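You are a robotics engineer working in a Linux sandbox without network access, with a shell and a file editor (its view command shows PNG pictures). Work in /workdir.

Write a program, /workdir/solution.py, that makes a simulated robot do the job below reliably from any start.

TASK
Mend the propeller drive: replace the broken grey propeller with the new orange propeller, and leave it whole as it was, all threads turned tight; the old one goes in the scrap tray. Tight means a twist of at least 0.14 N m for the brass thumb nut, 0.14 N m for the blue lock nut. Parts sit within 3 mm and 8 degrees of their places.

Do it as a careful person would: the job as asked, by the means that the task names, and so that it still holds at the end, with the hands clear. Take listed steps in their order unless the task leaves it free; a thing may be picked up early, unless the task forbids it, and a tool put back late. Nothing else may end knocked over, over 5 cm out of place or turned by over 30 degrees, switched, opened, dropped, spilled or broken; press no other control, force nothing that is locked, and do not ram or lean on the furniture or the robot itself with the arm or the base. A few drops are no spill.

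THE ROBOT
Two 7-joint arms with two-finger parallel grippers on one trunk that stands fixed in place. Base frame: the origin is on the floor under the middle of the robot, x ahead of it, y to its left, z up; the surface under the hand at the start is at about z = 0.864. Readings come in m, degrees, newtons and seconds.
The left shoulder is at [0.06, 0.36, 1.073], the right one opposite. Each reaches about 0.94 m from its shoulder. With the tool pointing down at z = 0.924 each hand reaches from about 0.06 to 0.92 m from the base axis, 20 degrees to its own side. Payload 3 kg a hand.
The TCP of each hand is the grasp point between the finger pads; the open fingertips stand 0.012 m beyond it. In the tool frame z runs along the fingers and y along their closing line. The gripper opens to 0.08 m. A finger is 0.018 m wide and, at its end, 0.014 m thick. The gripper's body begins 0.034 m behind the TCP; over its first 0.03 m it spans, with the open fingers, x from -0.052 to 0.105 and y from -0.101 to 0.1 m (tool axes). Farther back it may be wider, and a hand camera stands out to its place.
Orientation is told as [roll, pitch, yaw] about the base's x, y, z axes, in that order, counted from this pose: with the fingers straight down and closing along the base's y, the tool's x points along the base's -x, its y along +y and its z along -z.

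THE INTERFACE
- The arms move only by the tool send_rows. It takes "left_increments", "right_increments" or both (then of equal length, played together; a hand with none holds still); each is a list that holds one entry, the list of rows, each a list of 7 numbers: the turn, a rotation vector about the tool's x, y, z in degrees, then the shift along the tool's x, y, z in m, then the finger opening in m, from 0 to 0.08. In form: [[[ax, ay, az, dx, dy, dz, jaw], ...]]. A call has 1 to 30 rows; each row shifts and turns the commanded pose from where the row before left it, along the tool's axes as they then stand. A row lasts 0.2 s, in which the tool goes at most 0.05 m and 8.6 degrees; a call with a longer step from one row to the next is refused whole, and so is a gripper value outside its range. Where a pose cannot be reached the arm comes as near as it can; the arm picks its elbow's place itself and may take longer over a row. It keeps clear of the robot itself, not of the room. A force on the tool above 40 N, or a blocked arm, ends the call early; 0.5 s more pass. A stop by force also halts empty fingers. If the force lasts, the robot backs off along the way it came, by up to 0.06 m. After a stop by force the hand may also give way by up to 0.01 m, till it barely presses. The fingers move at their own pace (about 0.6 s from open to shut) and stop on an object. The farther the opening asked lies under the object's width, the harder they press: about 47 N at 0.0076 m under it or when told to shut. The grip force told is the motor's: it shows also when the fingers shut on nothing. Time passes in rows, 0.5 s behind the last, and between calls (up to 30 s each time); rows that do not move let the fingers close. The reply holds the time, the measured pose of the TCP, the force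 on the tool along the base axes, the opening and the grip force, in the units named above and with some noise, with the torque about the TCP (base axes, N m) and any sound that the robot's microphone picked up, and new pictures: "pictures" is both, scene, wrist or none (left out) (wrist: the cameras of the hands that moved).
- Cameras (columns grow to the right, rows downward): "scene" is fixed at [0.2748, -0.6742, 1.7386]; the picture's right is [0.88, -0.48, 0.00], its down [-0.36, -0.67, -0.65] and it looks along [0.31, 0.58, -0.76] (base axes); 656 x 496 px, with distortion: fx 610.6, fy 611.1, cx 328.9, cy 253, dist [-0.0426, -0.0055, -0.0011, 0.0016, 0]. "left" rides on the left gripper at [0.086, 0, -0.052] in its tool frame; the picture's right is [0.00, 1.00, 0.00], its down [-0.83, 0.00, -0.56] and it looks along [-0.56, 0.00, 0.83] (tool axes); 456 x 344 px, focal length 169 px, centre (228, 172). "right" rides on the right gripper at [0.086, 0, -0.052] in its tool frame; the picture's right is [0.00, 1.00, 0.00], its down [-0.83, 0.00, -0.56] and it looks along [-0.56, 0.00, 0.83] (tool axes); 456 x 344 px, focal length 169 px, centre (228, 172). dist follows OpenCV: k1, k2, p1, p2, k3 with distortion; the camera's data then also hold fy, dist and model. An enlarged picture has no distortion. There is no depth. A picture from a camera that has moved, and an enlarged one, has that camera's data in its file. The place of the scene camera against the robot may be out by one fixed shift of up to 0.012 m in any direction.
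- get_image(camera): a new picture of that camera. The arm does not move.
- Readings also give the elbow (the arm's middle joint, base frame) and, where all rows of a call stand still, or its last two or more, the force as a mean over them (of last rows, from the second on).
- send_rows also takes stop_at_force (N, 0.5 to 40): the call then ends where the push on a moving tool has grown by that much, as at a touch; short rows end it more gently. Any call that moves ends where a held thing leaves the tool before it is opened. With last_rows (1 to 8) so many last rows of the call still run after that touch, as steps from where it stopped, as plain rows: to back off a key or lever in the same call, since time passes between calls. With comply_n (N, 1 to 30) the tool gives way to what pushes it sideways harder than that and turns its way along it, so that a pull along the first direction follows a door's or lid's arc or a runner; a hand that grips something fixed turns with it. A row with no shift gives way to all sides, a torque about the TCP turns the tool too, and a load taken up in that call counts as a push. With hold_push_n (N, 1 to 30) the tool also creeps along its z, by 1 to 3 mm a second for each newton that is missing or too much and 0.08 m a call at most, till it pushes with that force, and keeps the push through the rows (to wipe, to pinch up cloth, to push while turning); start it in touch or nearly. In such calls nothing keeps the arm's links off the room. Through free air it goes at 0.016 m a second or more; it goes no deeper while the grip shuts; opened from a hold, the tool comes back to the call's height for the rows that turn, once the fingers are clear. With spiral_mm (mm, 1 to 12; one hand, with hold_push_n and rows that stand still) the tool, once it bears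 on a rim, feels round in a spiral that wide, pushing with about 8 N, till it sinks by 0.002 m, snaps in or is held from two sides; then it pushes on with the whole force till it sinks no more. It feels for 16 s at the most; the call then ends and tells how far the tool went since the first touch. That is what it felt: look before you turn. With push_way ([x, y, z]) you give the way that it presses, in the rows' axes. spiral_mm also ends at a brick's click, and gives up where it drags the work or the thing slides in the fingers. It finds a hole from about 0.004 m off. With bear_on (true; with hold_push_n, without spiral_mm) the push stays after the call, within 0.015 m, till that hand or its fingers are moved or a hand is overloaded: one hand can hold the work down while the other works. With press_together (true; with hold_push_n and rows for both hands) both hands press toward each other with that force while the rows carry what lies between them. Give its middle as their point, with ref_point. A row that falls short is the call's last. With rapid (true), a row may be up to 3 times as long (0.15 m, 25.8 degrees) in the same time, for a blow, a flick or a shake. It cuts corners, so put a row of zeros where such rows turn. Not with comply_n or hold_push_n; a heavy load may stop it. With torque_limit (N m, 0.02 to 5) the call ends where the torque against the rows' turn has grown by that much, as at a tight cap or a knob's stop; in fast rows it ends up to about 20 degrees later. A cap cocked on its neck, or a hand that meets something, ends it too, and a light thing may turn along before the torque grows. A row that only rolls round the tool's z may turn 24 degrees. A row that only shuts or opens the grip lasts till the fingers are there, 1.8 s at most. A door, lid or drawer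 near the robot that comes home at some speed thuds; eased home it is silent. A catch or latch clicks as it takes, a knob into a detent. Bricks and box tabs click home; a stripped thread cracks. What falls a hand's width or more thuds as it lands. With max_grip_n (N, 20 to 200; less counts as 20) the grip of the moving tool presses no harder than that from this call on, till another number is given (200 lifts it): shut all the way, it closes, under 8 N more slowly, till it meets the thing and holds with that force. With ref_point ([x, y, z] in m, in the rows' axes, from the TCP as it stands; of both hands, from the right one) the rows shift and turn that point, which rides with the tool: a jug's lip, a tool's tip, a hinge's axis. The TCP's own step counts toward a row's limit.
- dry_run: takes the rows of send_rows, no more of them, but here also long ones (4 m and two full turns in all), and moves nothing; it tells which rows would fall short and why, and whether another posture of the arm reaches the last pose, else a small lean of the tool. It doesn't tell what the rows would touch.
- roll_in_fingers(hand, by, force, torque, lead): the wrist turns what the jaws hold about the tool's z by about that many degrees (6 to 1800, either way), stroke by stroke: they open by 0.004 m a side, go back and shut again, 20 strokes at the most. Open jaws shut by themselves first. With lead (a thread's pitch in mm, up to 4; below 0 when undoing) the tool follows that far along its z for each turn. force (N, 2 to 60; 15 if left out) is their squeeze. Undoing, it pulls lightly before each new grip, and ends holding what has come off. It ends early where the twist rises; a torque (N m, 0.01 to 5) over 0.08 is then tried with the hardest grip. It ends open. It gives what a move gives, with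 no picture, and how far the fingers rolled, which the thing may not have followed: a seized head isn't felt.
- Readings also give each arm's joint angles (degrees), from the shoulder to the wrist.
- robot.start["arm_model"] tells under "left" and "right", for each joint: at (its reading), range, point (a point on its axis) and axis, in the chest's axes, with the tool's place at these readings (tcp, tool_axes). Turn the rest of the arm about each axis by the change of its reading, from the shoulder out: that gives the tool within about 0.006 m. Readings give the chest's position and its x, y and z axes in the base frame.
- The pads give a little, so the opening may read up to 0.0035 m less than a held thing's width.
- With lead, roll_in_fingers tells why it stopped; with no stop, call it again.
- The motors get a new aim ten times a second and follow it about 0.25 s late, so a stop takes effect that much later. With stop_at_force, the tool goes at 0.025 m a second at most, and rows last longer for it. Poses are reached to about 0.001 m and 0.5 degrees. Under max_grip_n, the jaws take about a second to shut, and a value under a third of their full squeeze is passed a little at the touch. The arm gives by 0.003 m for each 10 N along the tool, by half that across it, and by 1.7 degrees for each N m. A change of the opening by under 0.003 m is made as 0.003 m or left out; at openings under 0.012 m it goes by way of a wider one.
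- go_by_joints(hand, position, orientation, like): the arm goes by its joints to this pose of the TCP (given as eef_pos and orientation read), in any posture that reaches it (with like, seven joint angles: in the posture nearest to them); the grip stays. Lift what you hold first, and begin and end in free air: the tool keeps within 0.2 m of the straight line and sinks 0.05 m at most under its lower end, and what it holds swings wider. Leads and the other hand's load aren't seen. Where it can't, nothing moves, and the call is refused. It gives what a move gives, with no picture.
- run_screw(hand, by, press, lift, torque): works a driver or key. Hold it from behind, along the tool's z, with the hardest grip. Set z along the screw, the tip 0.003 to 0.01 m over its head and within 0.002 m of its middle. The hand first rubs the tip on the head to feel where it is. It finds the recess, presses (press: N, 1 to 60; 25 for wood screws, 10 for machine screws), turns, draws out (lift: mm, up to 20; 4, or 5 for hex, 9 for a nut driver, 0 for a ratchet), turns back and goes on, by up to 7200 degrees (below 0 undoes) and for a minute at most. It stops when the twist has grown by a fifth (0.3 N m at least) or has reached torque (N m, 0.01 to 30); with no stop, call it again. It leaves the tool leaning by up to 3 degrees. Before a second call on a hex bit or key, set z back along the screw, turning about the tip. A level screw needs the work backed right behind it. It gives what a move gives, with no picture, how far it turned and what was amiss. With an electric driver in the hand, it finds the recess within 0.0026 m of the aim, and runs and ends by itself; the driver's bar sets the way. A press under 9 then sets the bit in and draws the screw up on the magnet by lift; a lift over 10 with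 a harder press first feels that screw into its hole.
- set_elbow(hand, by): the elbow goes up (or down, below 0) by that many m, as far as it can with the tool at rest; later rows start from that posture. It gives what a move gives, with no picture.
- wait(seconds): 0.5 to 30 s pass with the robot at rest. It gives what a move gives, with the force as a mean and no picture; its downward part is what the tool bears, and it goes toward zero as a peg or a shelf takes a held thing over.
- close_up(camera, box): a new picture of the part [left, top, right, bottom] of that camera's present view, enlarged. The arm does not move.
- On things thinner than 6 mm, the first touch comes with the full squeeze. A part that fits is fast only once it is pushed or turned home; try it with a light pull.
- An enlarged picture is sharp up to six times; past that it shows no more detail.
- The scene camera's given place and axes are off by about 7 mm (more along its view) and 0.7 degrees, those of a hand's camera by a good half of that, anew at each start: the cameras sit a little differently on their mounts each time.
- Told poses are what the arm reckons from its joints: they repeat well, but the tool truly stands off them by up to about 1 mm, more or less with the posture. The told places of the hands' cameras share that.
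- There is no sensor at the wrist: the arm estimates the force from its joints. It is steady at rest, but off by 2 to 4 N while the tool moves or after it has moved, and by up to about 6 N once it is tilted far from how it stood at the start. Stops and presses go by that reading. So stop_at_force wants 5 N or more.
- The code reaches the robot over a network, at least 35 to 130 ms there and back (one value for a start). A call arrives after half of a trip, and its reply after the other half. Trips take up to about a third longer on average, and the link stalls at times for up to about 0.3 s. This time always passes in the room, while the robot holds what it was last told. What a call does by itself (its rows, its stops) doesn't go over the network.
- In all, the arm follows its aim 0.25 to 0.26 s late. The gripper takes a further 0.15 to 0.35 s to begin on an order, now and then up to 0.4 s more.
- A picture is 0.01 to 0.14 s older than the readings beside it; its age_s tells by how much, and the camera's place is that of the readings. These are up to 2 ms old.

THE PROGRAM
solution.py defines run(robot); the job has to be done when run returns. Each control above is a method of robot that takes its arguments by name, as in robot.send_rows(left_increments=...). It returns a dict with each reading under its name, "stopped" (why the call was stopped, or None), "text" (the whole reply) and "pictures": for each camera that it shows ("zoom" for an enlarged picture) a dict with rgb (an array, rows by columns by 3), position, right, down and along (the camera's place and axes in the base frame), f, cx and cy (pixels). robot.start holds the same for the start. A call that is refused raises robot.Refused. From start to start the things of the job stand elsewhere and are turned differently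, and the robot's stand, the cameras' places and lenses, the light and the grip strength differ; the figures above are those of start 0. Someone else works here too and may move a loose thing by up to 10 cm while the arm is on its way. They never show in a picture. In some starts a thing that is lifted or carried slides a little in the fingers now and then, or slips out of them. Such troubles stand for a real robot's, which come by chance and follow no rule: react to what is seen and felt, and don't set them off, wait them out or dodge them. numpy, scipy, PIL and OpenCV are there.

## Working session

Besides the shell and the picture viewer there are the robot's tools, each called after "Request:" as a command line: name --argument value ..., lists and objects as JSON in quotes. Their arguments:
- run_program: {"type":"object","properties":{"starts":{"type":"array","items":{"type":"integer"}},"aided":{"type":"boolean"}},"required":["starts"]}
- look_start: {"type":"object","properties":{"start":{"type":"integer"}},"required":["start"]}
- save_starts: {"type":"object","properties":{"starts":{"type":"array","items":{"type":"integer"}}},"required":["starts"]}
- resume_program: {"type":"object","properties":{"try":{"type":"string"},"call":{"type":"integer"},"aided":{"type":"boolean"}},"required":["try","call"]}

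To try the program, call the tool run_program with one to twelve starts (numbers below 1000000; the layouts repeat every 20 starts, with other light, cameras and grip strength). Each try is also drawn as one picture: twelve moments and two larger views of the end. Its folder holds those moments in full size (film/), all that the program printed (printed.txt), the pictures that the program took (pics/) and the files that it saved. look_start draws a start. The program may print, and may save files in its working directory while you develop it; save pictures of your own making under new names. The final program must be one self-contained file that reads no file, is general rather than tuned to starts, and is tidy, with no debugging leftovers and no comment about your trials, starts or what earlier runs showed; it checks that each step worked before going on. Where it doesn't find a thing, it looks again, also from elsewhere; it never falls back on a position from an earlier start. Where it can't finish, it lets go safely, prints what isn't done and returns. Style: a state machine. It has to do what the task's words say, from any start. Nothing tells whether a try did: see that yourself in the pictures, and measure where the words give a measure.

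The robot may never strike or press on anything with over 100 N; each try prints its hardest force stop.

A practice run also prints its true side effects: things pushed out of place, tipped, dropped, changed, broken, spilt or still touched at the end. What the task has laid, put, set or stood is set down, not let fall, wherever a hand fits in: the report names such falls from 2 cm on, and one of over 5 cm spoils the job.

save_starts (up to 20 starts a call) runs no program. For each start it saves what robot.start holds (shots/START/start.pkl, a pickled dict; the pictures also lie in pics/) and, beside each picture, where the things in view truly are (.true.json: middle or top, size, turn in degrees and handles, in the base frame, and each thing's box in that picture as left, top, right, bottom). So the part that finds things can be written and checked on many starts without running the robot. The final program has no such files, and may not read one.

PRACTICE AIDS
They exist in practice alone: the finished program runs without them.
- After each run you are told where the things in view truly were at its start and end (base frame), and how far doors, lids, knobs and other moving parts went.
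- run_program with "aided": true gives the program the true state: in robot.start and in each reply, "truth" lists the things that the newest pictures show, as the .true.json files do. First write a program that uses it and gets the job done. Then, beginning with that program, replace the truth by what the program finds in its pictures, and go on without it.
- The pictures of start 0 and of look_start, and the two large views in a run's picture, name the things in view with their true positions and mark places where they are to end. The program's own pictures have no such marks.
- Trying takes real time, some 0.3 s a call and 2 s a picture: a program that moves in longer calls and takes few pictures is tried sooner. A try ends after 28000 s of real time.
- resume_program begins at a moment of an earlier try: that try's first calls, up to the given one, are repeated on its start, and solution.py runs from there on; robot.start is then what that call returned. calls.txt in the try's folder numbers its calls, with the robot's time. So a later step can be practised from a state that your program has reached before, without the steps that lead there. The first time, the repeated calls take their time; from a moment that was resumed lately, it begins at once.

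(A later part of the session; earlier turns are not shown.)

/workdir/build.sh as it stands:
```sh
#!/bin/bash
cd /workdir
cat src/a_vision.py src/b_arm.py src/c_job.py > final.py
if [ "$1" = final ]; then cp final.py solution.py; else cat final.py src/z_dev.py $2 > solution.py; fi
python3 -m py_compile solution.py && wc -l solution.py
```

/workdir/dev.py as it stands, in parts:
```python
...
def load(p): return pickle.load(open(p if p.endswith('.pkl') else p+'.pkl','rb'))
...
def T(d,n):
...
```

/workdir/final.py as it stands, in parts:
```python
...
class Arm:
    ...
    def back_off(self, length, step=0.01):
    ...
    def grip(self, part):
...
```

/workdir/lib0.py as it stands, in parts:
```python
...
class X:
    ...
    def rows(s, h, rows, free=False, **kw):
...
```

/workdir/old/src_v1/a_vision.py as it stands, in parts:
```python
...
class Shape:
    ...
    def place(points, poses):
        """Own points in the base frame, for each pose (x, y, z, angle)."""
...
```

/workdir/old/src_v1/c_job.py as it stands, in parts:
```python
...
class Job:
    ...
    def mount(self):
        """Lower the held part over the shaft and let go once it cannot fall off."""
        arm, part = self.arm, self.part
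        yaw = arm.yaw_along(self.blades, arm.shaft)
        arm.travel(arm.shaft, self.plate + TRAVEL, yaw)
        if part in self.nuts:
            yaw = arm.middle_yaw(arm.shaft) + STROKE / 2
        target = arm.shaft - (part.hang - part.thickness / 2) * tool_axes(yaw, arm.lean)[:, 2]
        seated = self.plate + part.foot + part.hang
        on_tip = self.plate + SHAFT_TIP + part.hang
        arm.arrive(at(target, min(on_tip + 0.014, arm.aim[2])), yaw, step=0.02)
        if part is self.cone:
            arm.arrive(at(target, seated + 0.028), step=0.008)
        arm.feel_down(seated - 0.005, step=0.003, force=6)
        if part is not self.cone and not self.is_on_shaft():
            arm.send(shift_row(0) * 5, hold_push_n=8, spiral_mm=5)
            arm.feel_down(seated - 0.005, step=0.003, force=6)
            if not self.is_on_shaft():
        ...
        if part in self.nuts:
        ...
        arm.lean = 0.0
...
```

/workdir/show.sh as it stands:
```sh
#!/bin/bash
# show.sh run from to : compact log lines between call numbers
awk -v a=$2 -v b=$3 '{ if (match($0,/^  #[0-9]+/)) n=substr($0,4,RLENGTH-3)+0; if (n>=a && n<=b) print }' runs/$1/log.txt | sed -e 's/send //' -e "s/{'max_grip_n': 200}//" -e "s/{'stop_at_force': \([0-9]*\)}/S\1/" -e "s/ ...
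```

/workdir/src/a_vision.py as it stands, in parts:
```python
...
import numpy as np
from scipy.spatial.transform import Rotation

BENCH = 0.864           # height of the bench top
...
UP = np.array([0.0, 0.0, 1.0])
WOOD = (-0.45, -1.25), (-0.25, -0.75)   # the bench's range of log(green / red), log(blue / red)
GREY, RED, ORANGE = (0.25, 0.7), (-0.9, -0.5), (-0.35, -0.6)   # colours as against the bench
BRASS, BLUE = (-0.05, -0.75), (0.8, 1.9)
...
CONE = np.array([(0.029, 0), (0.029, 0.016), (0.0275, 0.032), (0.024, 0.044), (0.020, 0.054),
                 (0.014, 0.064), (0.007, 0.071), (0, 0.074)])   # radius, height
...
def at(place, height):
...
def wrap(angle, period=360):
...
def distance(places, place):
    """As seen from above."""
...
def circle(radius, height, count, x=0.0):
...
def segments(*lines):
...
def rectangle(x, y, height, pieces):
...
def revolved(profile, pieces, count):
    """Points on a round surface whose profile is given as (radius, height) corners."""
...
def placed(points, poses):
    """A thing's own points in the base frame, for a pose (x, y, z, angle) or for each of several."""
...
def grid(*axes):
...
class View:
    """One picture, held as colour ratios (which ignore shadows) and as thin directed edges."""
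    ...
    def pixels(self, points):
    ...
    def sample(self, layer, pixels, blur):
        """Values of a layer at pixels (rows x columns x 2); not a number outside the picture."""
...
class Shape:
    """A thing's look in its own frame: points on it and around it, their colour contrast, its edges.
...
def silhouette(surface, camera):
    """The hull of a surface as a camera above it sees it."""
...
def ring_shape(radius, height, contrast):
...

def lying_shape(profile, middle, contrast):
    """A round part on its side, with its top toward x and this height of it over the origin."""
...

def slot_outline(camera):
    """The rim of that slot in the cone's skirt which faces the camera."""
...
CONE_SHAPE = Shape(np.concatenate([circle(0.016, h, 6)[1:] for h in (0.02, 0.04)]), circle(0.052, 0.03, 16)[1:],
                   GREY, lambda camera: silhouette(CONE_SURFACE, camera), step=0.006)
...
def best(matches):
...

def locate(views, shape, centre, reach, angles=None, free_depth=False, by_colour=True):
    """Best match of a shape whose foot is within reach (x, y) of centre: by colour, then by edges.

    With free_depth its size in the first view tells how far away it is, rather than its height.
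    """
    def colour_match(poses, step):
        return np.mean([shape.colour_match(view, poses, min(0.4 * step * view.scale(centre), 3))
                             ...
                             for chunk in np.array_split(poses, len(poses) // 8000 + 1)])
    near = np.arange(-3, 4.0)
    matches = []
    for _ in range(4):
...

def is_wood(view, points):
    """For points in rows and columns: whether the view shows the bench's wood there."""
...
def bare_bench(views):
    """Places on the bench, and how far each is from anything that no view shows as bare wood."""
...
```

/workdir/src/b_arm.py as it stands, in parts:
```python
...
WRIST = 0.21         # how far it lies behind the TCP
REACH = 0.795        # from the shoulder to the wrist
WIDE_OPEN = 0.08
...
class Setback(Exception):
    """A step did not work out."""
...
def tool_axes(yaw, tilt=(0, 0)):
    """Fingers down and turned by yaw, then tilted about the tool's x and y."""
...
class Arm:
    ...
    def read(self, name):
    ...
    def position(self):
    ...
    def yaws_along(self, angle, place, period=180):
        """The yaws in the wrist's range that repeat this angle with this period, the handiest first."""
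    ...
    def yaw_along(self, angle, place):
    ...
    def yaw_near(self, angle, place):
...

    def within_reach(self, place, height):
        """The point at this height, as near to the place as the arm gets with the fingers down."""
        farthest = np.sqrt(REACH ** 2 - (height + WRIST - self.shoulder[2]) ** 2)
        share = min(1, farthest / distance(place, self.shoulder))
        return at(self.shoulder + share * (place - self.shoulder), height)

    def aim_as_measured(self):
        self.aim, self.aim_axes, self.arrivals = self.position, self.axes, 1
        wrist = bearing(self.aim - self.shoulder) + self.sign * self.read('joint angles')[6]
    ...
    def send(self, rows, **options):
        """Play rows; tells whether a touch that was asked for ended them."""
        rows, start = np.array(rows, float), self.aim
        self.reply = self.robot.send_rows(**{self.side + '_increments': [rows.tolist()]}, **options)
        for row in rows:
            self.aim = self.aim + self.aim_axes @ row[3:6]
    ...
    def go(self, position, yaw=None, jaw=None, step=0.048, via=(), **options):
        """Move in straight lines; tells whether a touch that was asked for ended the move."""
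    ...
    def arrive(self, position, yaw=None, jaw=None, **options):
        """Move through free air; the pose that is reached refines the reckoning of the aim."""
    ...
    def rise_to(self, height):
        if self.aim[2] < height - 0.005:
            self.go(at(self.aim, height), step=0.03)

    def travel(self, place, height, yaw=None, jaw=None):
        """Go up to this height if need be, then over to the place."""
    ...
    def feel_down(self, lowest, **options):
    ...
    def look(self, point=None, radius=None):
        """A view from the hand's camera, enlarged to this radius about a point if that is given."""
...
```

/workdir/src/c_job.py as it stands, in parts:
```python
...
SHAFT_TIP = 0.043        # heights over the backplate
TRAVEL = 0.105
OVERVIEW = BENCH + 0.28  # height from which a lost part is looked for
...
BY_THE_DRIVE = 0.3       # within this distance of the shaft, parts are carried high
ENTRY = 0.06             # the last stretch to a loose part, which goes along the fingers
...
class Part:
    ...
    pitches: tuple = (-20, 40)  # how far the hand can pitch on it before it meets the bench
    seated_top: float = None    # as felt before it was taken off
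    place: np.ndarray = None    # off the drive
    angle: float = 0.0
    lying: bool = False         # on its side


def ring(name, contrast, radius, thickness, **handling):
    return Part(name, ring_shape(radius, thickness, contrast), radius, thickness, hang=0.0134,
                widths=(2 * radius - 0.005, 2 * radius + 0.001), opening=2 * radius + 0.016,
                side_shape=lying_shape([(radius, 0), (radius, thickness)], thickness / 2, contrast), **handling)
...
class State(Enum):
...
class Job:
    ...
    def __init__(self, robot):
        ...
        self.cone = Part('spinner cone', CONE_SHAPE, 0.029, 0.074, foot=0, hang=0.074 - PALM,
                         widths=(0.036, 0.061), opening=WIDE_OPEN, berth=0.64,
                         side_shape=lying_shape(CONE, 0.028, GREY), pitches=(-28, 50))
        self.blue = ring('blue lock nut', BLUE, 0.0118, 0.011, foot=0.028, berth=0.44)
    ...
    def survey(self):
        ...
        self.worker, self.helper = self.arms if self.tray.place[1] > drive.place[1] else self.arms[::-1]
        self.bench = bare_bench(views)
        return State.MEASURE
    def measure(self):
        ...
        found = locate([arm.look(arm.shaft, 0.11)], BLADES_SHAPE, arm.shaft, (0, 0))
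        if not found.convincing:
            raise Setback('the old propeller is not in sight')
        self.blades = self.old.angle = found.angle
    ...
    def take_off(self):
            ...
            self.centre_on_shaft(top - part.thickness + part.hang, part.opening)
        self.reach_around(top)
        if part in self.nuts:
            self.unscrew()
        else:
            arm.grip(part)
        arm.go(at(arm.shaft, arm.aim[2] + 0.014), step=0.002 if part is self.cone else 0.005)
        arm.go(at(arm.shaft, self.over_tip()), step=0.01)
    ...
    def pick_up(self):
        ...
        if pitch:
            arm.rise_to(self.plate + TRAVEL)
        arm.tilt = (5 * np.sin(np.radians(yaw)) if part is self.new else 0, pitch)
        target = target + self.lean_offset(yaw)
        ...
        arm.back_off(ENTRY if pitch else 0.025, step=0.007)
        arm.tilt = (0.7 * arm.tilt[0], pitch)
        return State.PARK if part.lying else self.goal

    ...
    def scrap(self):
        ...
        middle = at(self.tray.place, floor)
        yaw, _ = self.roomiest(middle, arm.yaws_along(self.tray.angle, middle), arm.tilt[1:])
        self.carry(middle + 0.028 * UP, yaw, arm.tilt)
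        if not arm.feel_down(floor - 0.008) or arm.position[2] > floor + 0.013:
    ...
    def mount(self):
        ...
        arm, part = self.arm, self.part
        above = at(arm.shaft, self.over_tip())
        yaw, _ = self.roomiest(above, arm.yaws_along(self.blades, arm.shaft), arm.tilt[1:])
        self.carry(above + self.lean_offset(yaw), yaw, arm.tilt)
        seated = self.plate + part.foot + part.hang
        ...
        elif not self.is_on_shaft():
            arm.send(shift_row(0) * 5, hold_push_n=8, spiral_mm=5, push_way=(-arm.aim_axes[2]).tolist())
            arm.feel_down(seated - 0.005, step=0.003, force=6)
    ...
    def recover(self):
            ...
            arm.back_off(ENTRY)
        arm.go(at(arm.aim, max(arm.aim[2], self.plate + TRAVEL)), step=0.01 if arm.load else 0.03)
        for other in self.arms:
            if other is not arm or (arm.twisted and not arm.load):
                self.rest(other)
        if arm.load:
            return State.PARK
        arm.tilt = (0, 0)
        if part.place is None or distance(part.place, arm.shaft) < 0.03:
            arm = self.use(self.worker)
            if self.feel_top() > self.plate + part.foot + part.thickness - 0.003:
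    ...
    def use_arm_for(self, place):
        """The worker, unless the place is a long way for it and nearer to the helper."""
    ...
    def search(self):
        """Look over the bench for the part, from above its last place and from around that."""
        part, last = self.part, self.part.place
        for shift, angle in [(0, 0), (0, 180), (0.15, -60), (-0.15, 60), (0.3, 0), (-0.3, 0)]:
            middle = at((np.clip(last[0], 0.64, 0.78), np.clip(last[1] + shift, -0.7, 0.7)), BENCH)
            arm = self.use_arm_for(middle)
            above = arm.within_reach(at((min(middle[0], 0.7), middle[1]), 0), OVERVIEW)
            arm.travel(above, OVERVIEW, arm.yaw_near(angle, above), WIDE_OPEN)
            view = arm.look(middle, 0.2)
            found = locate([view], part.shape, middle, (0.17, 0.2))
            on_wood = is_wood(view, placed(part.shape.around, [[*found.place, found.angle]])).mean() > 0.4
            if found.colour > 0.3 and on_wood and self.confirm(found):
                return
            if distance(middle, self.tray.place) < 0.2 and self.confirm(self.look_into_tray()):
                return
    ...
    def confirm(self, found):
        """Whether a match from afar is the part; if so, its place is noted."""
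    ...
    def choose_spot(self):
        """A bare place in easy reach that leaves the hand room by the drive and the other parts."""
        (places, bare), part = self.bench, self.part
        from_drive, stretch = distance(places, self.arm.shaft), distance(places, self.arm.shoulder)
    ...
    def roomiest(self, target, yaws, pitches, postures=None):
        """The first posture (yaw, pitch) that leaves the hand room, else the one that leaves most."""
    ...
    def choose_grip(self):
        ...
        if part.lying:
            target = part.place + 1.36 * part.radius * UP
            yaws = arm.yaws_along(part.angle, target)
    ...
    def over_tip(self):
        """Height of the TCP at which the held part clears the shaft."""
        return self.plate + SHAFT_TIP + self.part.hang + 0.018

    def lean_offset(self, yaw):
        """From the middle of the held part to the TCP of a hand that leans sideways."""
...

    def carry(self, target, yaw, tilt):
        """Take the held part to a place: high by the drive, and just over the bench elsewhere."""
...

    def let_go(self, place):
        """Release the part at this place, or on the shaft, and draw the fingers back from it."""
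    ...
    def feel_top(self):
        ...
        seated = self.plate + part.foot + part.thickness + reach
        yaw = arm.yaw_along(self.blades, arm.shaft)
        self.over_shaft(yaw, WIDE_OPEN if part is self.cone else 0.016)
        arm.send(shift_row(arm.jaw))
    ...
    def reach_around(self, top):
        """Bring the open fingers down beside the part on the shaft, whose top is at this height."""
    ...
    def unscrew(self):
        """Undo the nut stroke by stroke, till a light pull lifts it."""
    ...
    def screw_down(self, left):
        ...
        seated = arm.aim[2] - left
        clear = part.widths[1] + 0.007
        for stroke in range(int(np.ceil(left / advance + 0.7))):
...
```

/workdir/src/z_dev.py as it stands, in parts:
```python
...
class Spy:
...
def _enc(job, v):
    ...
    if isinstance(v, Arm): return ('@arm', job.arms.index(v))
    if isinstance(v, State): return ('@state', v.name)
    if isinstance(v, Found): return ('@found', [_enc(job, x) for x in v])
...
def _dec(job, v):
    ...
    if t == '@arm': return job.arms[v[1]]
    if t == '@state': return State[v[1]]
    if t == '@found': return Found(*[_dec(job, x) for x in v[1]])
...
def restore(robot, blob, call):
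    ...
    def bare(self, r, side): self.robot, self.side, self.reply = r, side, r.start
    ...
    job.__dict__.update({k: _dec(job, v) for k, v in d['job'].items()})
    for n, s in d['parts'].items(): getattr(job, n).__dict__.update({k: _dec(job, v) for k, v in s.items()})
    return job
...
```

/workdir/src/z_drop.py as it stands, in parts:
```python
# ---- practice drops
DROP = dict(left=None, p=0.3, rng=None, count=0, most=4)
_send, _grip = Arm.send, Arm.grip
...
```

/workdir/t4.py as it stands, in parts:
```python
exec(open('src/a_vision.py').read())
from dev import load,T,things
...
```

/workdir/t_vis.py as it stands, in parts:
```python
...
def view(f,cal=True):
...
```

View /workdir/v.png

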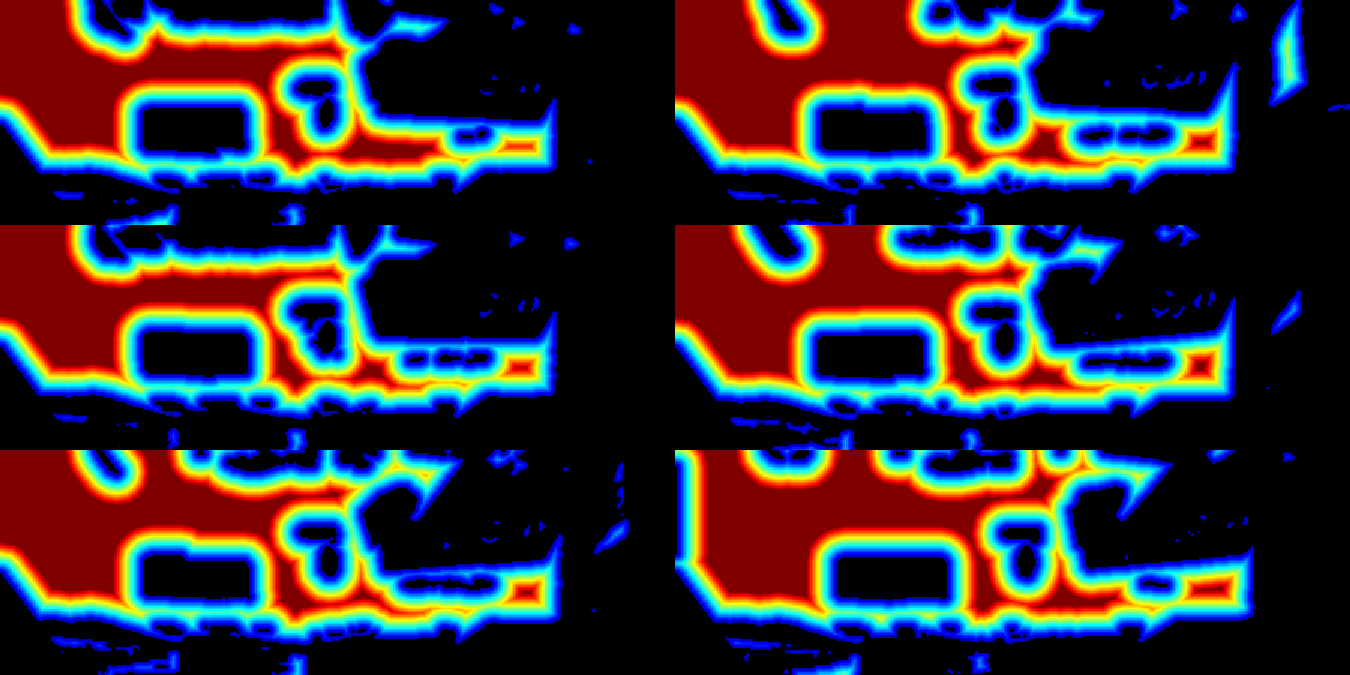

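```bash
cd /workdir && cp -r src old/src_v2 && python3 - <<'E'
def sub(s, a, b):
    assert s.count(a) == 1, (s.count(a), a)
    return s.replace(a, b)
p='src/a_vision.py'; s=open(p).read()
i=s.index('def lying_shape'); j=s.index('def slot_outline')
s=s[:i]+'''def lying_shape(profile, middle, contrast, droop=0):
    """A round part on its side: its top droops toward x, and this height of it is over the origin."""
    radius, length = profile[0][0], profile[-1][1]
    turn = Rotation.from_euler('y', 90 + droop, degrees=True)
    surface = turn.apply(revolved(profile, 21, 48) - middle * UP)
    axis = -surface[:, 2].min() * UP

    def lay(points):
        return turn.apply(points - middle * UP) + axis

    def outline(camera):
        hull = silhouette(surface + axis, camera)[:, 0]
        way = np.cumsum([0, *np.linalg.norm(np.roll(hull, -1, 0) - hull, axis=1)])
        even = np.stack([np.interp(np.linspace(0, way[-1], 49), way, [*c, c[0]]) for c in hull.T], -1)
        level = middle + turn.apply(UP) @ (camera - axis)
        rims = [] if 0 < level < length else [lay(circle(*profile[0 if level < 0 else -1], 24))]
        return segments(even, *rims)

    face = lay(grid([0], radius * np.array([-0.4, 0, 0.4]), middle + length * np.array([-0.2, 0, 0.2])))
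    around = lay(rectangle(length / 2 + 0.018, radius + 0.014, 0, 16)[1:, ::-1] + length / 2 * UP)
    return Shape(face, around, contrast, outline, step=radius / 4.5, turn_step=4)


'''+s[j:]
s=sub(s,'''def locate(views, shape, centre, reach, angles=None, free_depth=False, by_colour=True):''','''def locate(views, shape, centre, reach, angles=None, free_depth=False, by_colour=True, where=None):''')
s=sub(s,'''    With free_depth its size in the first view tells how far away it is, rather than its height.
''','''    With free_depth its size in the first view tells how far away it is, rather than its height.
    `where` tells which places come into question.
''')
s=sub(s,'''    near = np.arange(-3, 4.0)
''','''    if where:
        scores[~where(poses)] = -9
    near = np.arange(-3, 4.0)
''')
i=s.index('def is_wood')
s=s[:i]+'''class BenchMap:
    """Places on the bench, and how far each lies inside (or, below 0, outside) its bare wood."""
    CELL = 0.004

    def __init__(self, views):
        xs, ys = np.arange(0.4, 1.0, self.CELL), np.arange(-0.9, 0.9, self.CELL)
        self.places = grid(xs, ys, [BENCH]).reshape(len(xs), len(ys), 3)
        tints = np.array([view.sample('tint', view.pixels(self.places), 1.5) for view in views])
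        wood = (np.abs(tints - np.clip(tints, *WOOD)) < (0.14, 0.22)).all(3).any(0)
        patches, _ = ndimage.label(cv2.medianBlur(wood.astype(np.uint8), 3))
        wood = patches == 1 + np.argmax(np.bincount(patches.ravel(), minlength=2)[1:])
        self.bare = self.CELL * (ndimage.distance_transform_edt(wood) - ndimage.distance_transform_edt(~wood))

    def bare_at(self, places):
        cells = (places[:, :2] - self.places[0, 0, :2]) / self.CELL
        return ndimage.map_coordinates(self.bare, cells.T, order=0, cval=-1)
'''
s=sub(s,'from scipy.spatial','from scipy import ndimage\nfrom scipy.spatial')
open(p,'w').write(s)

p='src/b_arm.py'; s=open(p).read()
i=s.index('    def within_reach'); j=s.index('    def aim_as_measured')
s=s[:i]+'''    def within_reach(self, place, height):
        """The point at this height, as near to the place as the arm gets."""
        to_wrist = -WRIST * tool_axes(self.yaw, self.tilt)[:, 2]
        stretch = at(place, height) + to_wrist - self.shoulder
        share = min(1, np.sqrt(REACH ** 2 - stretch[2] ** 2) / distance(stretch, 0))
        return at(self.shoulder + share * stretch - to_wrist, height)

'''+s[j:]
s=sub(s,'''            self.go(at(self.aim, height), step=0.03)''','''            self.go(self.within_reach(self.aim, height), step=0.01 if self.load else 0.03)''')
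open(p,'w').write(s)

p='src/c_job.py'; s=open(p).read()
s=sub(s,'''    seated_top: float = None ''','''    clearance: float = 0.033    # over the bench when it is carried; allows for the tray and a slide
    seated_top: float = None ''')
s=sub(s,"widths=(2 * radius - 0.005, 2 * radius + 0.001)","widths=(2 * radius - 0.005, 2 * radius + 0.004)")
s=sub(s,"clear = part.widths[1] + 0.007","clear = 2 * part.radius + 0.008")
s=sub(s,'''berth=0.64,
                         side_shape=lying_shape(CONE, 0.028, GREY), pitches=(-28, 50))''','''berth=0.64, clearance=0.053,
                         side_shape=lying_shape(CONE, 0.028, GREY, droop=28), pitches=(-32, 60))''')
s=sub(s,"self.bench = bare_bench(views)","self.bench = BenchMap(views)")
s=sub(s,'''        arm.tilt = (0.7 * arm.tilt[0], pitch)
        return State.PARK if part.lying else self.goal''','''        arm.tilt = (0.7 * arm.tilt[0], pitch)
        return State.PARK if part.lying or pitch else self.goal''')
s=sub(s,'''        yaw, _ = self.roomiest(middle, arm.yaws_along(self.tray.angle, middle), arm.tilt[1:])
        self.carry(middle + 0.028 * UP, yaw, arm.tilt)''','''        self.carry(middle + 0.028 * UP, arm.yaw_along(self.tray.angle, middle))''')
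s=sub(s,'''        above = at(arm.shaft, self.over_tip())
        yaw, _ = self.roomiest(above, arm.yaws_along(self.blades, arm.shaft), arm.tilt[1:])
        self.carry(above + self.lean_offset(yaw), yaw, arm.tilt)''','''        yaw = arm.yaw_along(self.blades, arm.shaft)
        self.carry(at(arm.shaft, self.over_tip()) + self.lean_offset(yaw), yaw)''')
s=sub(s,", spiral_mm=5, push_way=(-arm.aim_axes[2]).tolist())",", spiral_mm=5)")
s=sub(s,'''        arm.go(at(arm.aim, max(arm.aim[2], self.plate + TRAVEL)), step=0.01 if arm.load else 0.03)
''','''        arm.rise_to(self.plate + TRAVEL)
''')
s=sub(s,'''        if not found.convincing:
            return view, None''','''        if not found.convincing or (found.colour < 0.4 and not in_tray):
            return view, None''')
i=s.index("        part, last = self.part, self.part.place"); j=s.index("            if distance(middle, self.tray.place) < 0.2")
s=s[:i]+'''        part, last = self.part, self.part.place
        margin = -0.03 if part is self.new else 0.006
        for shift, angle in [(0, 0), (0, 180), (0.15, -60), (-0.15, 60), (0.3, 0), (-0.3, 0), (0.6, 0), (-0.6, 0)]:
            middle = at((0.74, np.clip(last[1] + shift, -0.5, 0.7)), BENCH)
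            arm = self.use_arm_for(middle)
            above = arm.within_reach(middle - (0.05, 0, 0), OVERVIEW)
            arm.travel(above, OVERVIEW, arm.yaw_near(angle, above), WIDE_OPEN)
            found = locate([arm.look(middle, 0.22)], part.shape, middle, (0.2, 0.2),
                           where=lambda places: self.bench.bare_at(places) > margin)
            if found.colour > 0.3 and self.confirm(found):
                return
'''+s[j:]
s=sub(s,"        (places, bare), part = self.bench, self.part","        places, bare, part = self.bench.places.reshape(-1, 3), self.bench.bare.ravel(), self.part")
s=sub(s,"target = part.place + 1.36 * part.radius * UP","target = part.place + (part.side_shape.face[:, 2].mean() + 0.005) * UP")
s=sub(s,"return self.plate + SHAFT_TIP + self.part.hang + 0.018","return self.plate + SHAFT_TIP + self.part.hang + self.part.clearance - 0.015")
i=s.index("    def carry("); j=s.index("    def let_go")
s=s[:i]+'''    def carry(self, target, yaw, pitch=0):
        """Take the held part to a place: high by the drive, and just over the bench elsewhere."""
        arm, part, high = self.arm, self.part, self.over_tip()
        if pitch or arm.tilt[1] or abs(yaw - arm.yaw) > 15:
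            arm.rise_to(high)
            arm.tilt = (arm.tilt[0], 0)
            arm.go(arm.within_reach(arm.aim, high))
            arm.go(arm.aim, yaw)
        if pitch:
            arm.go(at(target, high))
            arm.tilt = (0, pitch)
            arm.go(arm.aim)
            return arm.arrive(target, step=0.02)
        line = np.linspace(arm.aim, target, 100)
        low = (BENCH if part.place is None else part.place[2]) + part.hang + part.clearance
        heights = np.where(distance(line, arm.shaft) < BY_THE_DRIVE, high, low)
        via = [at(arm.aim, heights[0])]
        for i in np.flatnonzero(np.diff(heights)):
            via += [at(line[i], heights[i]), at(line[i], heights[i + 1])]
        arm.arrive(target, yaw, via=via + [at(target, heights[-1])])

    def set_down(self):
        """Stand the held part on a bare place of the bench; one that lay is tipped upright on the way."""
        arm, part = self.arm, self.part
        target = self.choose_spot() + part.hang * UP
        pitch = part.pitches[int(abs(wrap(arm.yaw - part.angle)) > 90)] if part.lying else arm.tilt[1]
        if part is self.cone or part in self.propellers or pitch:
            yaws = arm.yaws_along(90, target)
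        else:
            yaws = sorted(arm.yaws_along(arm.yaw, target, 15), key=lambda yaw: abs(yaw - arm.yaw))
        yaw, _ = self.roomiest(target, yaws, [pitch])
        arm.tilt = (0, arm.tilt[1])
        self.carry(target + (part.clearance - 0.011) * UP, yaw, pitch)
        if not arm.feel_down(target[2] - 0.012) or arm.position[2] > target[2] + 0.01 + part.thickness / 2:
            raise Setback('the bench is not felt')
        part.angle, part.lying = yaw, False
        self.let_go(at(target, BENCH))

'''+s[j:]
open(p,'w').write(s)

p='src/z_dev.py'; s=open(p).read()
s=sub(s,"    if isinstance(v, State): return","    if isinstance(v, BenchMap): return ('@bench', _enc(job, v.bare))\n    if isinstance(v, State): return")
s=sub(s,"    if t == '@state': return","""    if t == '@bench':
        b = BenchMap.__new__(BenchMap); b.bare = _dec(job, v[1]); b.places = grid(np.arange(0.4, 1.0, 0.004), np.arange(-0.9, 0.9, 0.004), [BENCH]).reshape(150, 450, 3); return b
    if t == '@state': return""")
s=sub(s,"    for n, s in d['parts'].items():","""    if isinstance(job.bench, tuple):
        job.bench = _dec(job, ('@bench', _enc(job, job.bench[1].reshape(150, 450))))
    for n, s in d['parts'].items():""")
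open(p,'w').write(s)
E
./build.sh dev; cat t4.py | head -40; grep -l "tilt" runs/*/log.txt | head -3; grep -E "TRUE (blue|brass|washer).* (8[5-9]|9[0-5])$" runs/*/log.txt | awk -F: '{print $1}' | uniq -c
```

```text
1452 solution.py
exec(open('src/a_vision.py').read())
from dev import load,T,things
import glob,time
R={'blue':(0.0118,0.011,BLUE),'brass':(0.0133,0.011,BRASS),'washer':(0.0135,0.005,GREY)}
fs=['runs/018_start8/p011_pick_up_blue.pkl','runs/018_start8/p013_pick_up_blue.pkl']+sorted(glob.glob('runs/018_start4/p1[4-9]*_pick_up_brass.pkl'))[2:8]+sorted(glob.glob('runs/018_start[69]/p0*_pick_up_[bw]*.pkl'))+sorted(glob.glob('runs/018_start1[078]/p0*_pick_up_[bw]*.pkl'))
for f in fs:
    d=load(f); n=f.split('_')[-1][:-4]; a=T(d,n); r,h,c=R[n]
    if a is None or d['pic']['f']<300: continue
    v=View(d['pic']); p=at(a['centre'],BENCH)+(0.004,-0.003,0)
    t=time.time(); m=locate([v],ring_shape(r,h,c),p,(0.03,0.03)); t1=time.time()
    L=lying_shape([(r,0),(r,h)],h/2,c)
    l=best(locate([v],L,m.place,(0.006,0.006),[k]) for k in range(0,180,15))
    print(f[5:],a['centre'],a['yaw'],a['tilt'],'flat %.2f %.2f'%(m.colour,m.edges),'lying',np.round(l.place,3),'%.0f %.2f %.2f'%(l.angle,l.colour,l.edges),'%.1f %.1f'%(t1-t,time.time()-t1))
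      1 runs/018_start4/log.txt
      1 runs/018_start8/log.txt
     24 runs/021_start7/log.txt
     10 runs/022_start7/log.txt
      3 runs/023_start24/log.txt
```

```bash
cd /workdir && python3 - <<'E'
def sub(s, a, b):
    assert s.count(a) == 1, (s.count(a), a)
    return s.replace(a, b)
p='src/c_job.py'; s=open(p).read()
s=sub(s,'''    lying: bool = False         # on its side
''','''    lying: bool = False         # on its side
    upright_at: float = 0.0     # the hand's pitch at which it stands upright in the present grip
''')
s=sub(s,'''        arm.grip(part)
        arm.back_off(ENTRY if pitch else 0.025, step=0.007)''','''        part.upright_at = part.pitches[int(abs(wrap(yaw - part.angle)) > 90)] if part.lying else pitch
        arm.grip(part)
        arm.back_off(ENTRY if pitch else 0.025, step=0.007)''')
s=sub(s,"return State.PARK if part.lying or pitch else self.goal","return State.PARK if part.upright_at else self.goal")
s=sub(s,'''        target = self.choose_spot() + part.hang * UP
        pitch = part.pitches[int(abs(wrap(arm.yaw - part.angle)) > 90)] if part.lying else arm.tilt[1]
''','''        target, pitch = self.choose_spot() + part.hang * UP, part.upright_at
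''')
s=sub(s,"part.angle, part.lying = yaw, False\n","part.angle, part.lying, part.upright_at = yaw, False, 0\n")
s=sub(s,'''        self.reach_around(top)
        if part in self.nuts:
            self.unscrew()''','''        self.reach_around(top)
        part.upright_at = 0
        if part in self.nuts:
            self.unscrew()''')
s=sub(s,"part.angle, part.lying, part.upright_at = yaw, False, 0\n","part.angle, part.lying = yaw, False\n")
s=sub(s,'''        if arm.load:
            return State.PARK
        arm.tilt = (0, 0)
''','''        if arm.load:
            return State.PARK
        arm.tilt = (0, 0)
        arm.go(arm.within_reach(arm.aim, arm.aim[2]))
''')
open(p,'w').write(s)
E
./build.sh dev; cat > t6.py <<'E'
exec(open('src/a_vision.py').read())
import pickle,glob,time
R={'blue':(0.0118,0.011,BLUE),'brass':(0.0133,0.011,BRASS),'washer':(0.0135,0.005,GREY)}
ims=[]
def test(run,n,name,place):
    f=glob.glob(f'runs/{run}/p{n:03d}_*.pkl')[0]; pic=pickle.load(open(f,'rb'))['pic']; v=View(pic)
    if name=='cone': S,L,r=CONE_SHAPE,lying_shape(CONE,0.028,GREY,28),0.029
    else: r,h,c=R[name]; S,L=ring_shape(r,h,c),lying_shape([(r,0),(r,h)],h/2,c)
    place=at(place,BENCH); t=time.time()
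    u=locate([v],S,place,(0.03,0.03),free_depth=name=='cone')
    near=place if name=='cone' else at(u.place,BENCH)
    l=best(locate([v],L,near,(r,r),[k]) for k in range(0,360,15))
    print(run,n,name,'flat %.2f %.2f'%(u.colour,u.edges),'lying',np.round(l.place,4),'%.0f %.2f %.2f'%(l.angle,l.colour,l.edges),'%.1fs'%(time.time()-t), 'axis',L.face[:,2].mean().round(4))
    im=np.ascontiguousarray(pic['rgb'][:,:,::-1]); pose=np.array([*l.place,l.angle])
    cam=Rotation.from_euler('z',-l.angle,degrees=True).apply(v.origin-l.place)
    for a,b in L.outline(cam):
        q=v.pixels(placed(np.array([a,b]),pose)).round().astype(int); cv2.line(im,tuple(q[0]),tuple(q[1]),(0,255,0),1)
    ims.append(cv2.resize(im,(456,344)))
test('023_start25',9,'cone',(0.7856,0.6327)); test('023_start25',10,'cone',(0.7828,0.6327))
test('023_start24',59,'blue',(0.5278,0.4735)); test('023_start24',142,'blue',(0.5221,0.7619)); test('023_start24',144,'blue',(0.508,0.7577))
from dev import load,T
for n in (11,13):
    a=T(load(glob.glob(f'runs/018_start8/p{n:03d}_*.pkl')[0]),'blue'); print(a['centre'],a['yaw'],a['tilt']); test('018_start8',n,'blue',a['centre'])
test('023_start24',9,'cone',(0.6643,0.6114))
while len(ims)%3: ims.append(np.zeros_like(ims[0]))
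cv2.imwrite('v.png',np.vstack([np.hstack(ims[i:i+3]) for i in range(0,len(ims),3)]))
E
python3 t6.py
```

```text
1455 solution.py
023_start25 9 cone flat 0.90 0.36 lying [0.7858 0.6331 0.864 ] 230 0.94 0.94 2.6s axis 0.0299
023_start25 10 cone flat 0.91 0.28 lying [0.7864 0.6327 0.864 ] 227 0.92 0.70 2.6s axis 0.0299
023_start24 59 blue flat 0.13 0.19 lying [0.55   0.4815 0.864 ] 16 -0.04 0.58 2.7s axis 0.0118
023_start24 142 blue flat 0.20 0.16 lying [0.5355 0.7616 0.864 ] 179 0.39 0.37 2.5s axis 0.0118
023_start24 144 blue flat 0.33 0.20 lying [0.4988 0.7572 0.864 ] 86 0.48 0.49 2.7s axis 0.0118
[0.757, 0.21, 0.876] 59.0 90
018_start8 11 blue flat 0.85 0.41 lying [0.7616 0.209  0.864 ] 148 0.82 0.81 2.6s axis 0.0118
[0.757, 0.21, 0.876] 59.0 90
018_start8 13 blue flat 0.85 0.35 lying [0.7624 0.2089 0.864 ] 328 0.81 0.83 2.8s axis 0.0118
023_start24 9 cone flat 0.89 0.94 lying [0.6738 0.61   0.864 ] 328 0.80 0.36 3.0s axis 0.0299
```

View /workdir/v.png

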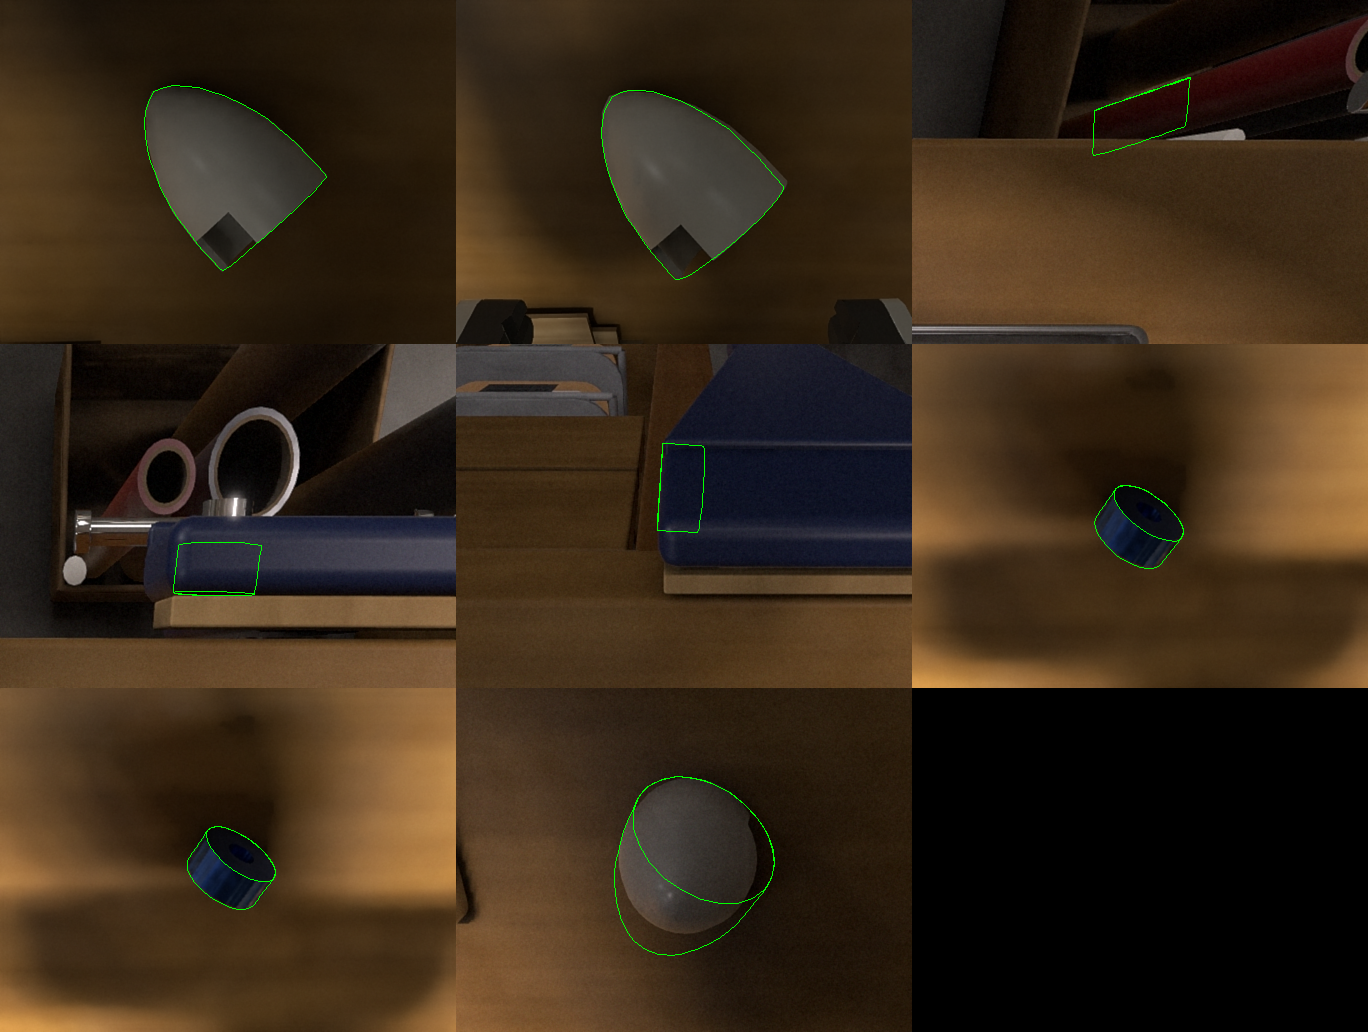

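```bash
cd /workdir && ./show.sh 023_start22 404 470 150 | grep -v "TRUE" | awk '/TOP|STATE|g3[0-9]|g4[0-9]|roll/' | cut -c1-170; for s in 20 21 23; do echo $s; awk '/STATE seat blue/,/STATE next_step blue/' runs/023_start$s/log.txt | grep -E "TOP|n14|roll" | cut -c1-130; done
```

```text
TOP blue lock nut 1.0237 seated 1.0159 shaft [0.6751 0.02   0.976 ]
#413 t699 l n1 p[0.6751,0.0205,1.0256] o[0.3,0.0,69.9] F[0.2,2.1,-0.7] w0.0231 g35 J98  
#414 t702 l n14 p[0.6743,0.0202,1.0245] o[0.0,-0.2,141.9] F[-2.0,1.8,0.6] w0.0231 g35 J-176  
#417 t708 l n1 p[0.6752,0.02,1.0241] o[0.0,-0.1,69.9] F[0.6,-1.8,-1.2] w0.0224 g35 J98  
#418 t711 l n14 p[0.6751,0.02,1.023] o[-0.1,0.1,142.1] F[0.6,0.4,0.6] w0.0224 g35 J-176  
#421 t717 l n1 p[0.6753,0.0201,1.023] o[-0.1,0.1,70.3] F[0.7,-0.9,0.7] w0.0231 g35 J98  
#422 t720 l n14 p[0.6748,0.0199,1.0221] o[-0.1,0.0,142.0] F[0.3,-0.1,0.3] w0.0231 g35 J-176  
#425 t726 l n1 p[0.675,0.0199,1.0222] o[0.0,0.2,70.0] F[0.0,-0.6,0.3] w0.0228 g35 J98  
#426 t729 l n14 p[0.6748,0.02,1.0211] o[-0.2,0.2,142.0] F[1.0,0.0,0.6] w0.0224 g35 J-176  
#429 t734 l n1 p[0.6749,0.02,1.021] o[0.1,0.2,70.0] F[-0.6,-0.1,0.2] w0.0231 g35 J97  
#430 t738 l n14 p[0.6751,0.0199,1.0198] o[-0.1,0.1,142.0] F[-0.7,-1.1,0.3] w0.0228 g35 J-176  
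#433 t743 l n1 p[0.6752,0.0201,1.0195] o[-0.1,-0.1,70.0] F[0.0,-1.0,0.3] w0.0231 g35 J97  
#434 t747 l n14 p[0.6746,0.0199,1.0186] o[0.0,0.0,142.0] F[-1.0,-0.1,0.4] w0.0231 g35 J-176  
#437 t752 l n1 p[0.6749,0.0197,1.0184] o[0.0,0.0,70.2] F[0.1,-0.3,0.2] w0.0224 g35 J98  
#438 t756 l n14 p[0.6753,0.0197,1.0172] o[0.1,0.2,141.9] F[-0.7,-0.5,0.7] w0.0224 g35 J-176  
#441 t761 l n1 p[0.6753,0.0202,1.0173] o[-0.1,0.0,69.9] F[0.3,-1.2,1.2] w0.0231 g35 J97  
#442 t764 l n14 p[0.6751,0.0197,1.0167] o[0.0,-0.2,142.4] F[-0.7,1.1,2.5] w0.0228 g34 J-176  
#445 t770 l n1 p[0.6751,0.0202,1.016] o[0.0,0.1,70.0] F[0.1,-0.2,-0.7] w0.0251 g35 J97  
STATE recover blue lock nut call 446
TOP blue lock nut 1.0159 seated 1.0159 shaft [0.6751 0.02   0.976 ]
STATE seat blue lock nut call 454
TOP blue lock nut 1.0159 seated 1.0159 shaft [0.6751 0.02   0.976 ]
#463 t796 l n1 p[0.675,0.0198,1.0184] o[0.1,0.1,70.3] F[0.5,-0.8,0.2] w0.0231 g35 J97  
#464 t799 l n14 p[0.675,0.02,1.0186] o[0.0,-0.1,142.7] F[0.6,-1.9,-0.5] w0.0228 g35 J-176  
#468 t818 roll l n0 p[0.675,0.02,1.0178] o[0.0,0.3,-31.9] F[-0.2,-0.6,-0.5] w0.0370 g0 J-0 {'hand': 'left','by': 60,'force': 15,'torque': 0.17,'lead':
20
     TOP blue lock nut 1.0230 seated 1.0153 shaft [0.6749 0.0196 0.976 ]
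  #431 t720 send l n14 p[0.6744, 0.0199, 1.0241] o[-0.2, 0.2, 142.1] F[-1.9, 1.1, 3.1] w0.0224 g42 J-4/38/45/82/-28/71/-174  
  #435 t729 send l n14 p[0.675, 0.0195, 1.0228] o[-0.1, 0.0, 141.9] F[-1.3, 2.5, 2.1] w0.0230 g42 J-4/38/45/82/-28/71/-174  
  #439 t737 send l n14 p[0.6743, 0.0202, 1.0222] o[-0.3, 0.2, 141.7] F[-3.4, -0.2, 1.7] w0.0228 g42 J-4/38/44/83/-27/70/-175  
  #443 t746 send l n14 p[0.6751, 0.0196, 1.0212] o[-0.2, 0.1, 141.8] F[-1.4, 2.7, 3.9] w0.0224 g42 J-4/38/44/82/-27/71/-175  
  #447 t755 send l n14 p[0.6746, 0.0199, 1.0195] o[0.1, 0.0, 141.9] F[-6.1, 0.1, 1.7] w0.0230 g42 J-4/38/44/83/-27/70/-175  
  #451 t764 send l n14 p[0.6743, 0.0199, 1.019] o[-0.1, 0.0, 141.8] F[0.0, 1.0, 6.6] w0.0226 g42 J-4/38/44/83/-27/70/-175  
  #455 t772 send l n14 p[0.6747, 0.0197, 1.0173] o[0.1, 0.0, 141.9] F[-2.3, 0.6, 3.8] w0.0228 g42 J-4/38/44/83/-27/70/-175  
  #459 t781 send l n14 p[0.675, 0.0194, 1.0164] o[-0.2, -0.1, 142.4] F[-2.1, 2.5, 5.4] w0.0230 g42 J-4/38/44/82/-27/70/-174  
  #463 t790 send l n14 p[0.6745, 0.0198, 1.0163] o[-0.2, 0.2, 142.3] F[-0.2, 0.1, 4.9] w0.0230 g42 J-4/38/44/83/-27/70/-174  
  #467 t808 roll l n0 p[0.6752, 0.0193, 1.0163] o[0.0, 0.0, -24.2] F[-1.2, 1.1, 2.0] w0.0367 g0 J19/31/12/84/-7/66/9 {'hand': 'lef
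     TOP blue lock nut 1.0155 seated 1.0153 shaft [0.6749 0.0196 0.976 ]
21
     TOP blue lock nut 1.0235 seated 1.016 shaft [0.6752 0.0198 0.976 ]
  #381 t636 send l n14 p[0.6758, 0.0196, 1.0244] o[0.0, 0.2, 142.2] F[-0.1, 0.5, 1.2] w0.0226 g36 J-2/37/42/82/-25/70/-175  
  #385 t645 send l n14 p[0.6756, 0.0197, 1.0231] o[0.0, 0.1, 141.8] F[1.5, 1.7, 1.7] w0.0229 g36 J-3/37/43/82/-26/70/-175  
  #389 t653 send l n14 p[0.6757, 0.0196, 1.0222] o[-0.1, 0.0, 142.0] F[0.3, 1.4, 0.6] w0.0229 g36 J-2/37/41/82/-25/70/-176  
  #393 t662 send l n14 p[0.6756, 0.0197, 1.0212] o[0.0, 0.0, 142.0] F[0.6, 0.2, 1.7] w0.0226 g36 J-2/37/42/82/-26/70/-175  
  #397 t671 send l n14 p[0.6758, 0.0196, 1.0197] o[-0.2, -0.1, 141.8] F[1.4, 1.0, 0.1] w0.0231 g36 J-3/38/43/82/-26/70/-175  
  #401 t679 send l n14 p[0.6754, 0.0197, 1.0184] o[-0.1, -0.2, 142.0] F[0.5, 0.1, 1.0] w0.0226 g36 J-2/37/41/82/-25/70/-176  
  #405 t688 send l n14 p[0.6753, 0.0198, 1.0176] o[-0.1, -0.2, 141.8] F[-3.1, 3.1, 1.4] w0.0229 g36 J-3/38/42/82/-26/70/-175  
  #409 t697 send l n14 p[0.6755, 0.0197, 1.0179] o[0.0, 0.1, 142.3] F[0.5, 0.0, 0.2] w0.0231 g36 J-2/37/41/83/-25/70/-175  
  #413 t705 send l n14 p[0.6752, 0.0196, 1.0181] o[0.1, -0.2, 142.3] F[0.4, 0.9, 1.7] w0.0229 g35 J-3/38/43/82/-26/70/-175  
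  #417 t722 roll l n0 p[0.6752, 0.0197, 1.0172] o[0.0, 0.0, -25.0] F[2.0, 1.6, -0.8] w0.0369 g0 J20/31/11/83/-6/66/7 {'hand': 'lef
     TOP blue lock nut 1.0162 seated 1.016 shaft [0.6752 0.0198 0.976 ]
23
     TOP blue lock nut 1.0230 seated 1.0154 shaft [0.6752 0.0199 0.976 ]
  #403 t694 send l n14 p[0.6748, 0.02, 1.0237] o[0.0, 0.0, 142.3] F[-0.7, 1.5, -0.3] w0.0226 g40 J-3/37/43/82/-26/71/-175  
  #407 t703 send l n14 p[0.675, 0.02, 1.0233] o[0.0, 0.3, 141.7] F[3.0, -2.2, 0.6] w0.0229 g40 J-4/37/44/83/-26/70/-175  
  #411 t712 send l n14 p[0.6744, 0.0202, 1.0221] o[0.0, -0.1, 142.0] F[-0.6, 1.1, 2.2] w0.0228 g40 J-3/38/44/82/-26/71/-175  
  #415 t721 send l n14 p[0.6746, 0.0201, 1.0204] o[0.0, 0.0, 142.0] F[-1.1, 0.8, -0.7] w0.0226 g40 J-4/38/44/83/-27/70/-175  
  #419 t730 send l n14 p[0.6748, 0.0199, 1.0196] o[0.1, 0.1, 141.8] F[-0.7, 2.0, -0.1] w0.0230 g40 J-4/38/44/83/-26/70/-175  
  #423 t739 send l n14 p[0.6749, 0.0198, 1.0184] o[-0.1, 0.2, 141.9] F[0.1, 0.3, -0.5] w0.0226 g40 J-4/38/44/83/-27/70/-175  
  #427 t749 send l n14 p[0.6747, 0.0201, 1.017] o[0.1, 0.1, 141.8] F[0.1, 0.6, 0.9] w0.0229 g40 J-4/38/44/83/-27/70/-175  
  #431 t757 send l n14 p[0.6746, 0.0202, 1.0174] o[0.0, -0.1, 142.3] F[-0.4, 1.1, 1.5] w0.0230 g40 J-4/38/44/83/-27/70/-174  
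  #435 t766 send l n14 p[0.6748, 0.02, 1.0173] o[-0.3, -0.1, 142.4] F[-1.1, 0.3, -0.5] w0.0230 g40 J-3/38/44/83/-27/70/-174  
  #439 t783 roll l n0 p[0.6753, 0.0198, 1.0171] o[0.1, 0.0, -25.4] F[-0.2, -0.6, 0.4] w0.0369 g0 J19/31/12/84/-7/66/7 {'hand': 'le
     TOP blue lock nut 1.0154 seated 1.0154 shaft [0.6752 0.0199 0.976 ]
```

```bash
cd /workdir && python3 - <<'E'
def sub(s, a, b):
    assert s.count(a) == 1, (s.count(a), a)
    return s.replace(a, b)
p='src/c_job.py'; s=open(p).read()
s=sub(s,"widths=(2 * radius - 0.005, 2 * radius + 0.004)","widths=(2 * radius - 0.005, 2 * radius + 0.001)")
s=sub(s,'''            self.reach_around(top)
            if part in self.nuts:
                tight''','''            self.reach_around(top + 0.001)
            if part in self.nuts:
                tight''')
open(p,'w').write(s)
p='src/b_arm.py'; s=open(p).read()
s=sub(s,'''        rows, start = np.array(rows, float), self.aim
''','''        rows, start = np.array(rows, float), self.aim
        rows[:, :6] = np.diff(rows[:, :6].cumsum(0).round(4), axis=0, prepend=0)   # as fine as the robot takes them
''')
open(p,'w').write(s)
E
sed -i "s/p=0.3, rng=None, count=0, most=4/p=0.45, rng=None, count=0, most=5/" src/z_drop.py
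./build.sh dev src/z_drop.py
```

```text
1481 solution.py
```

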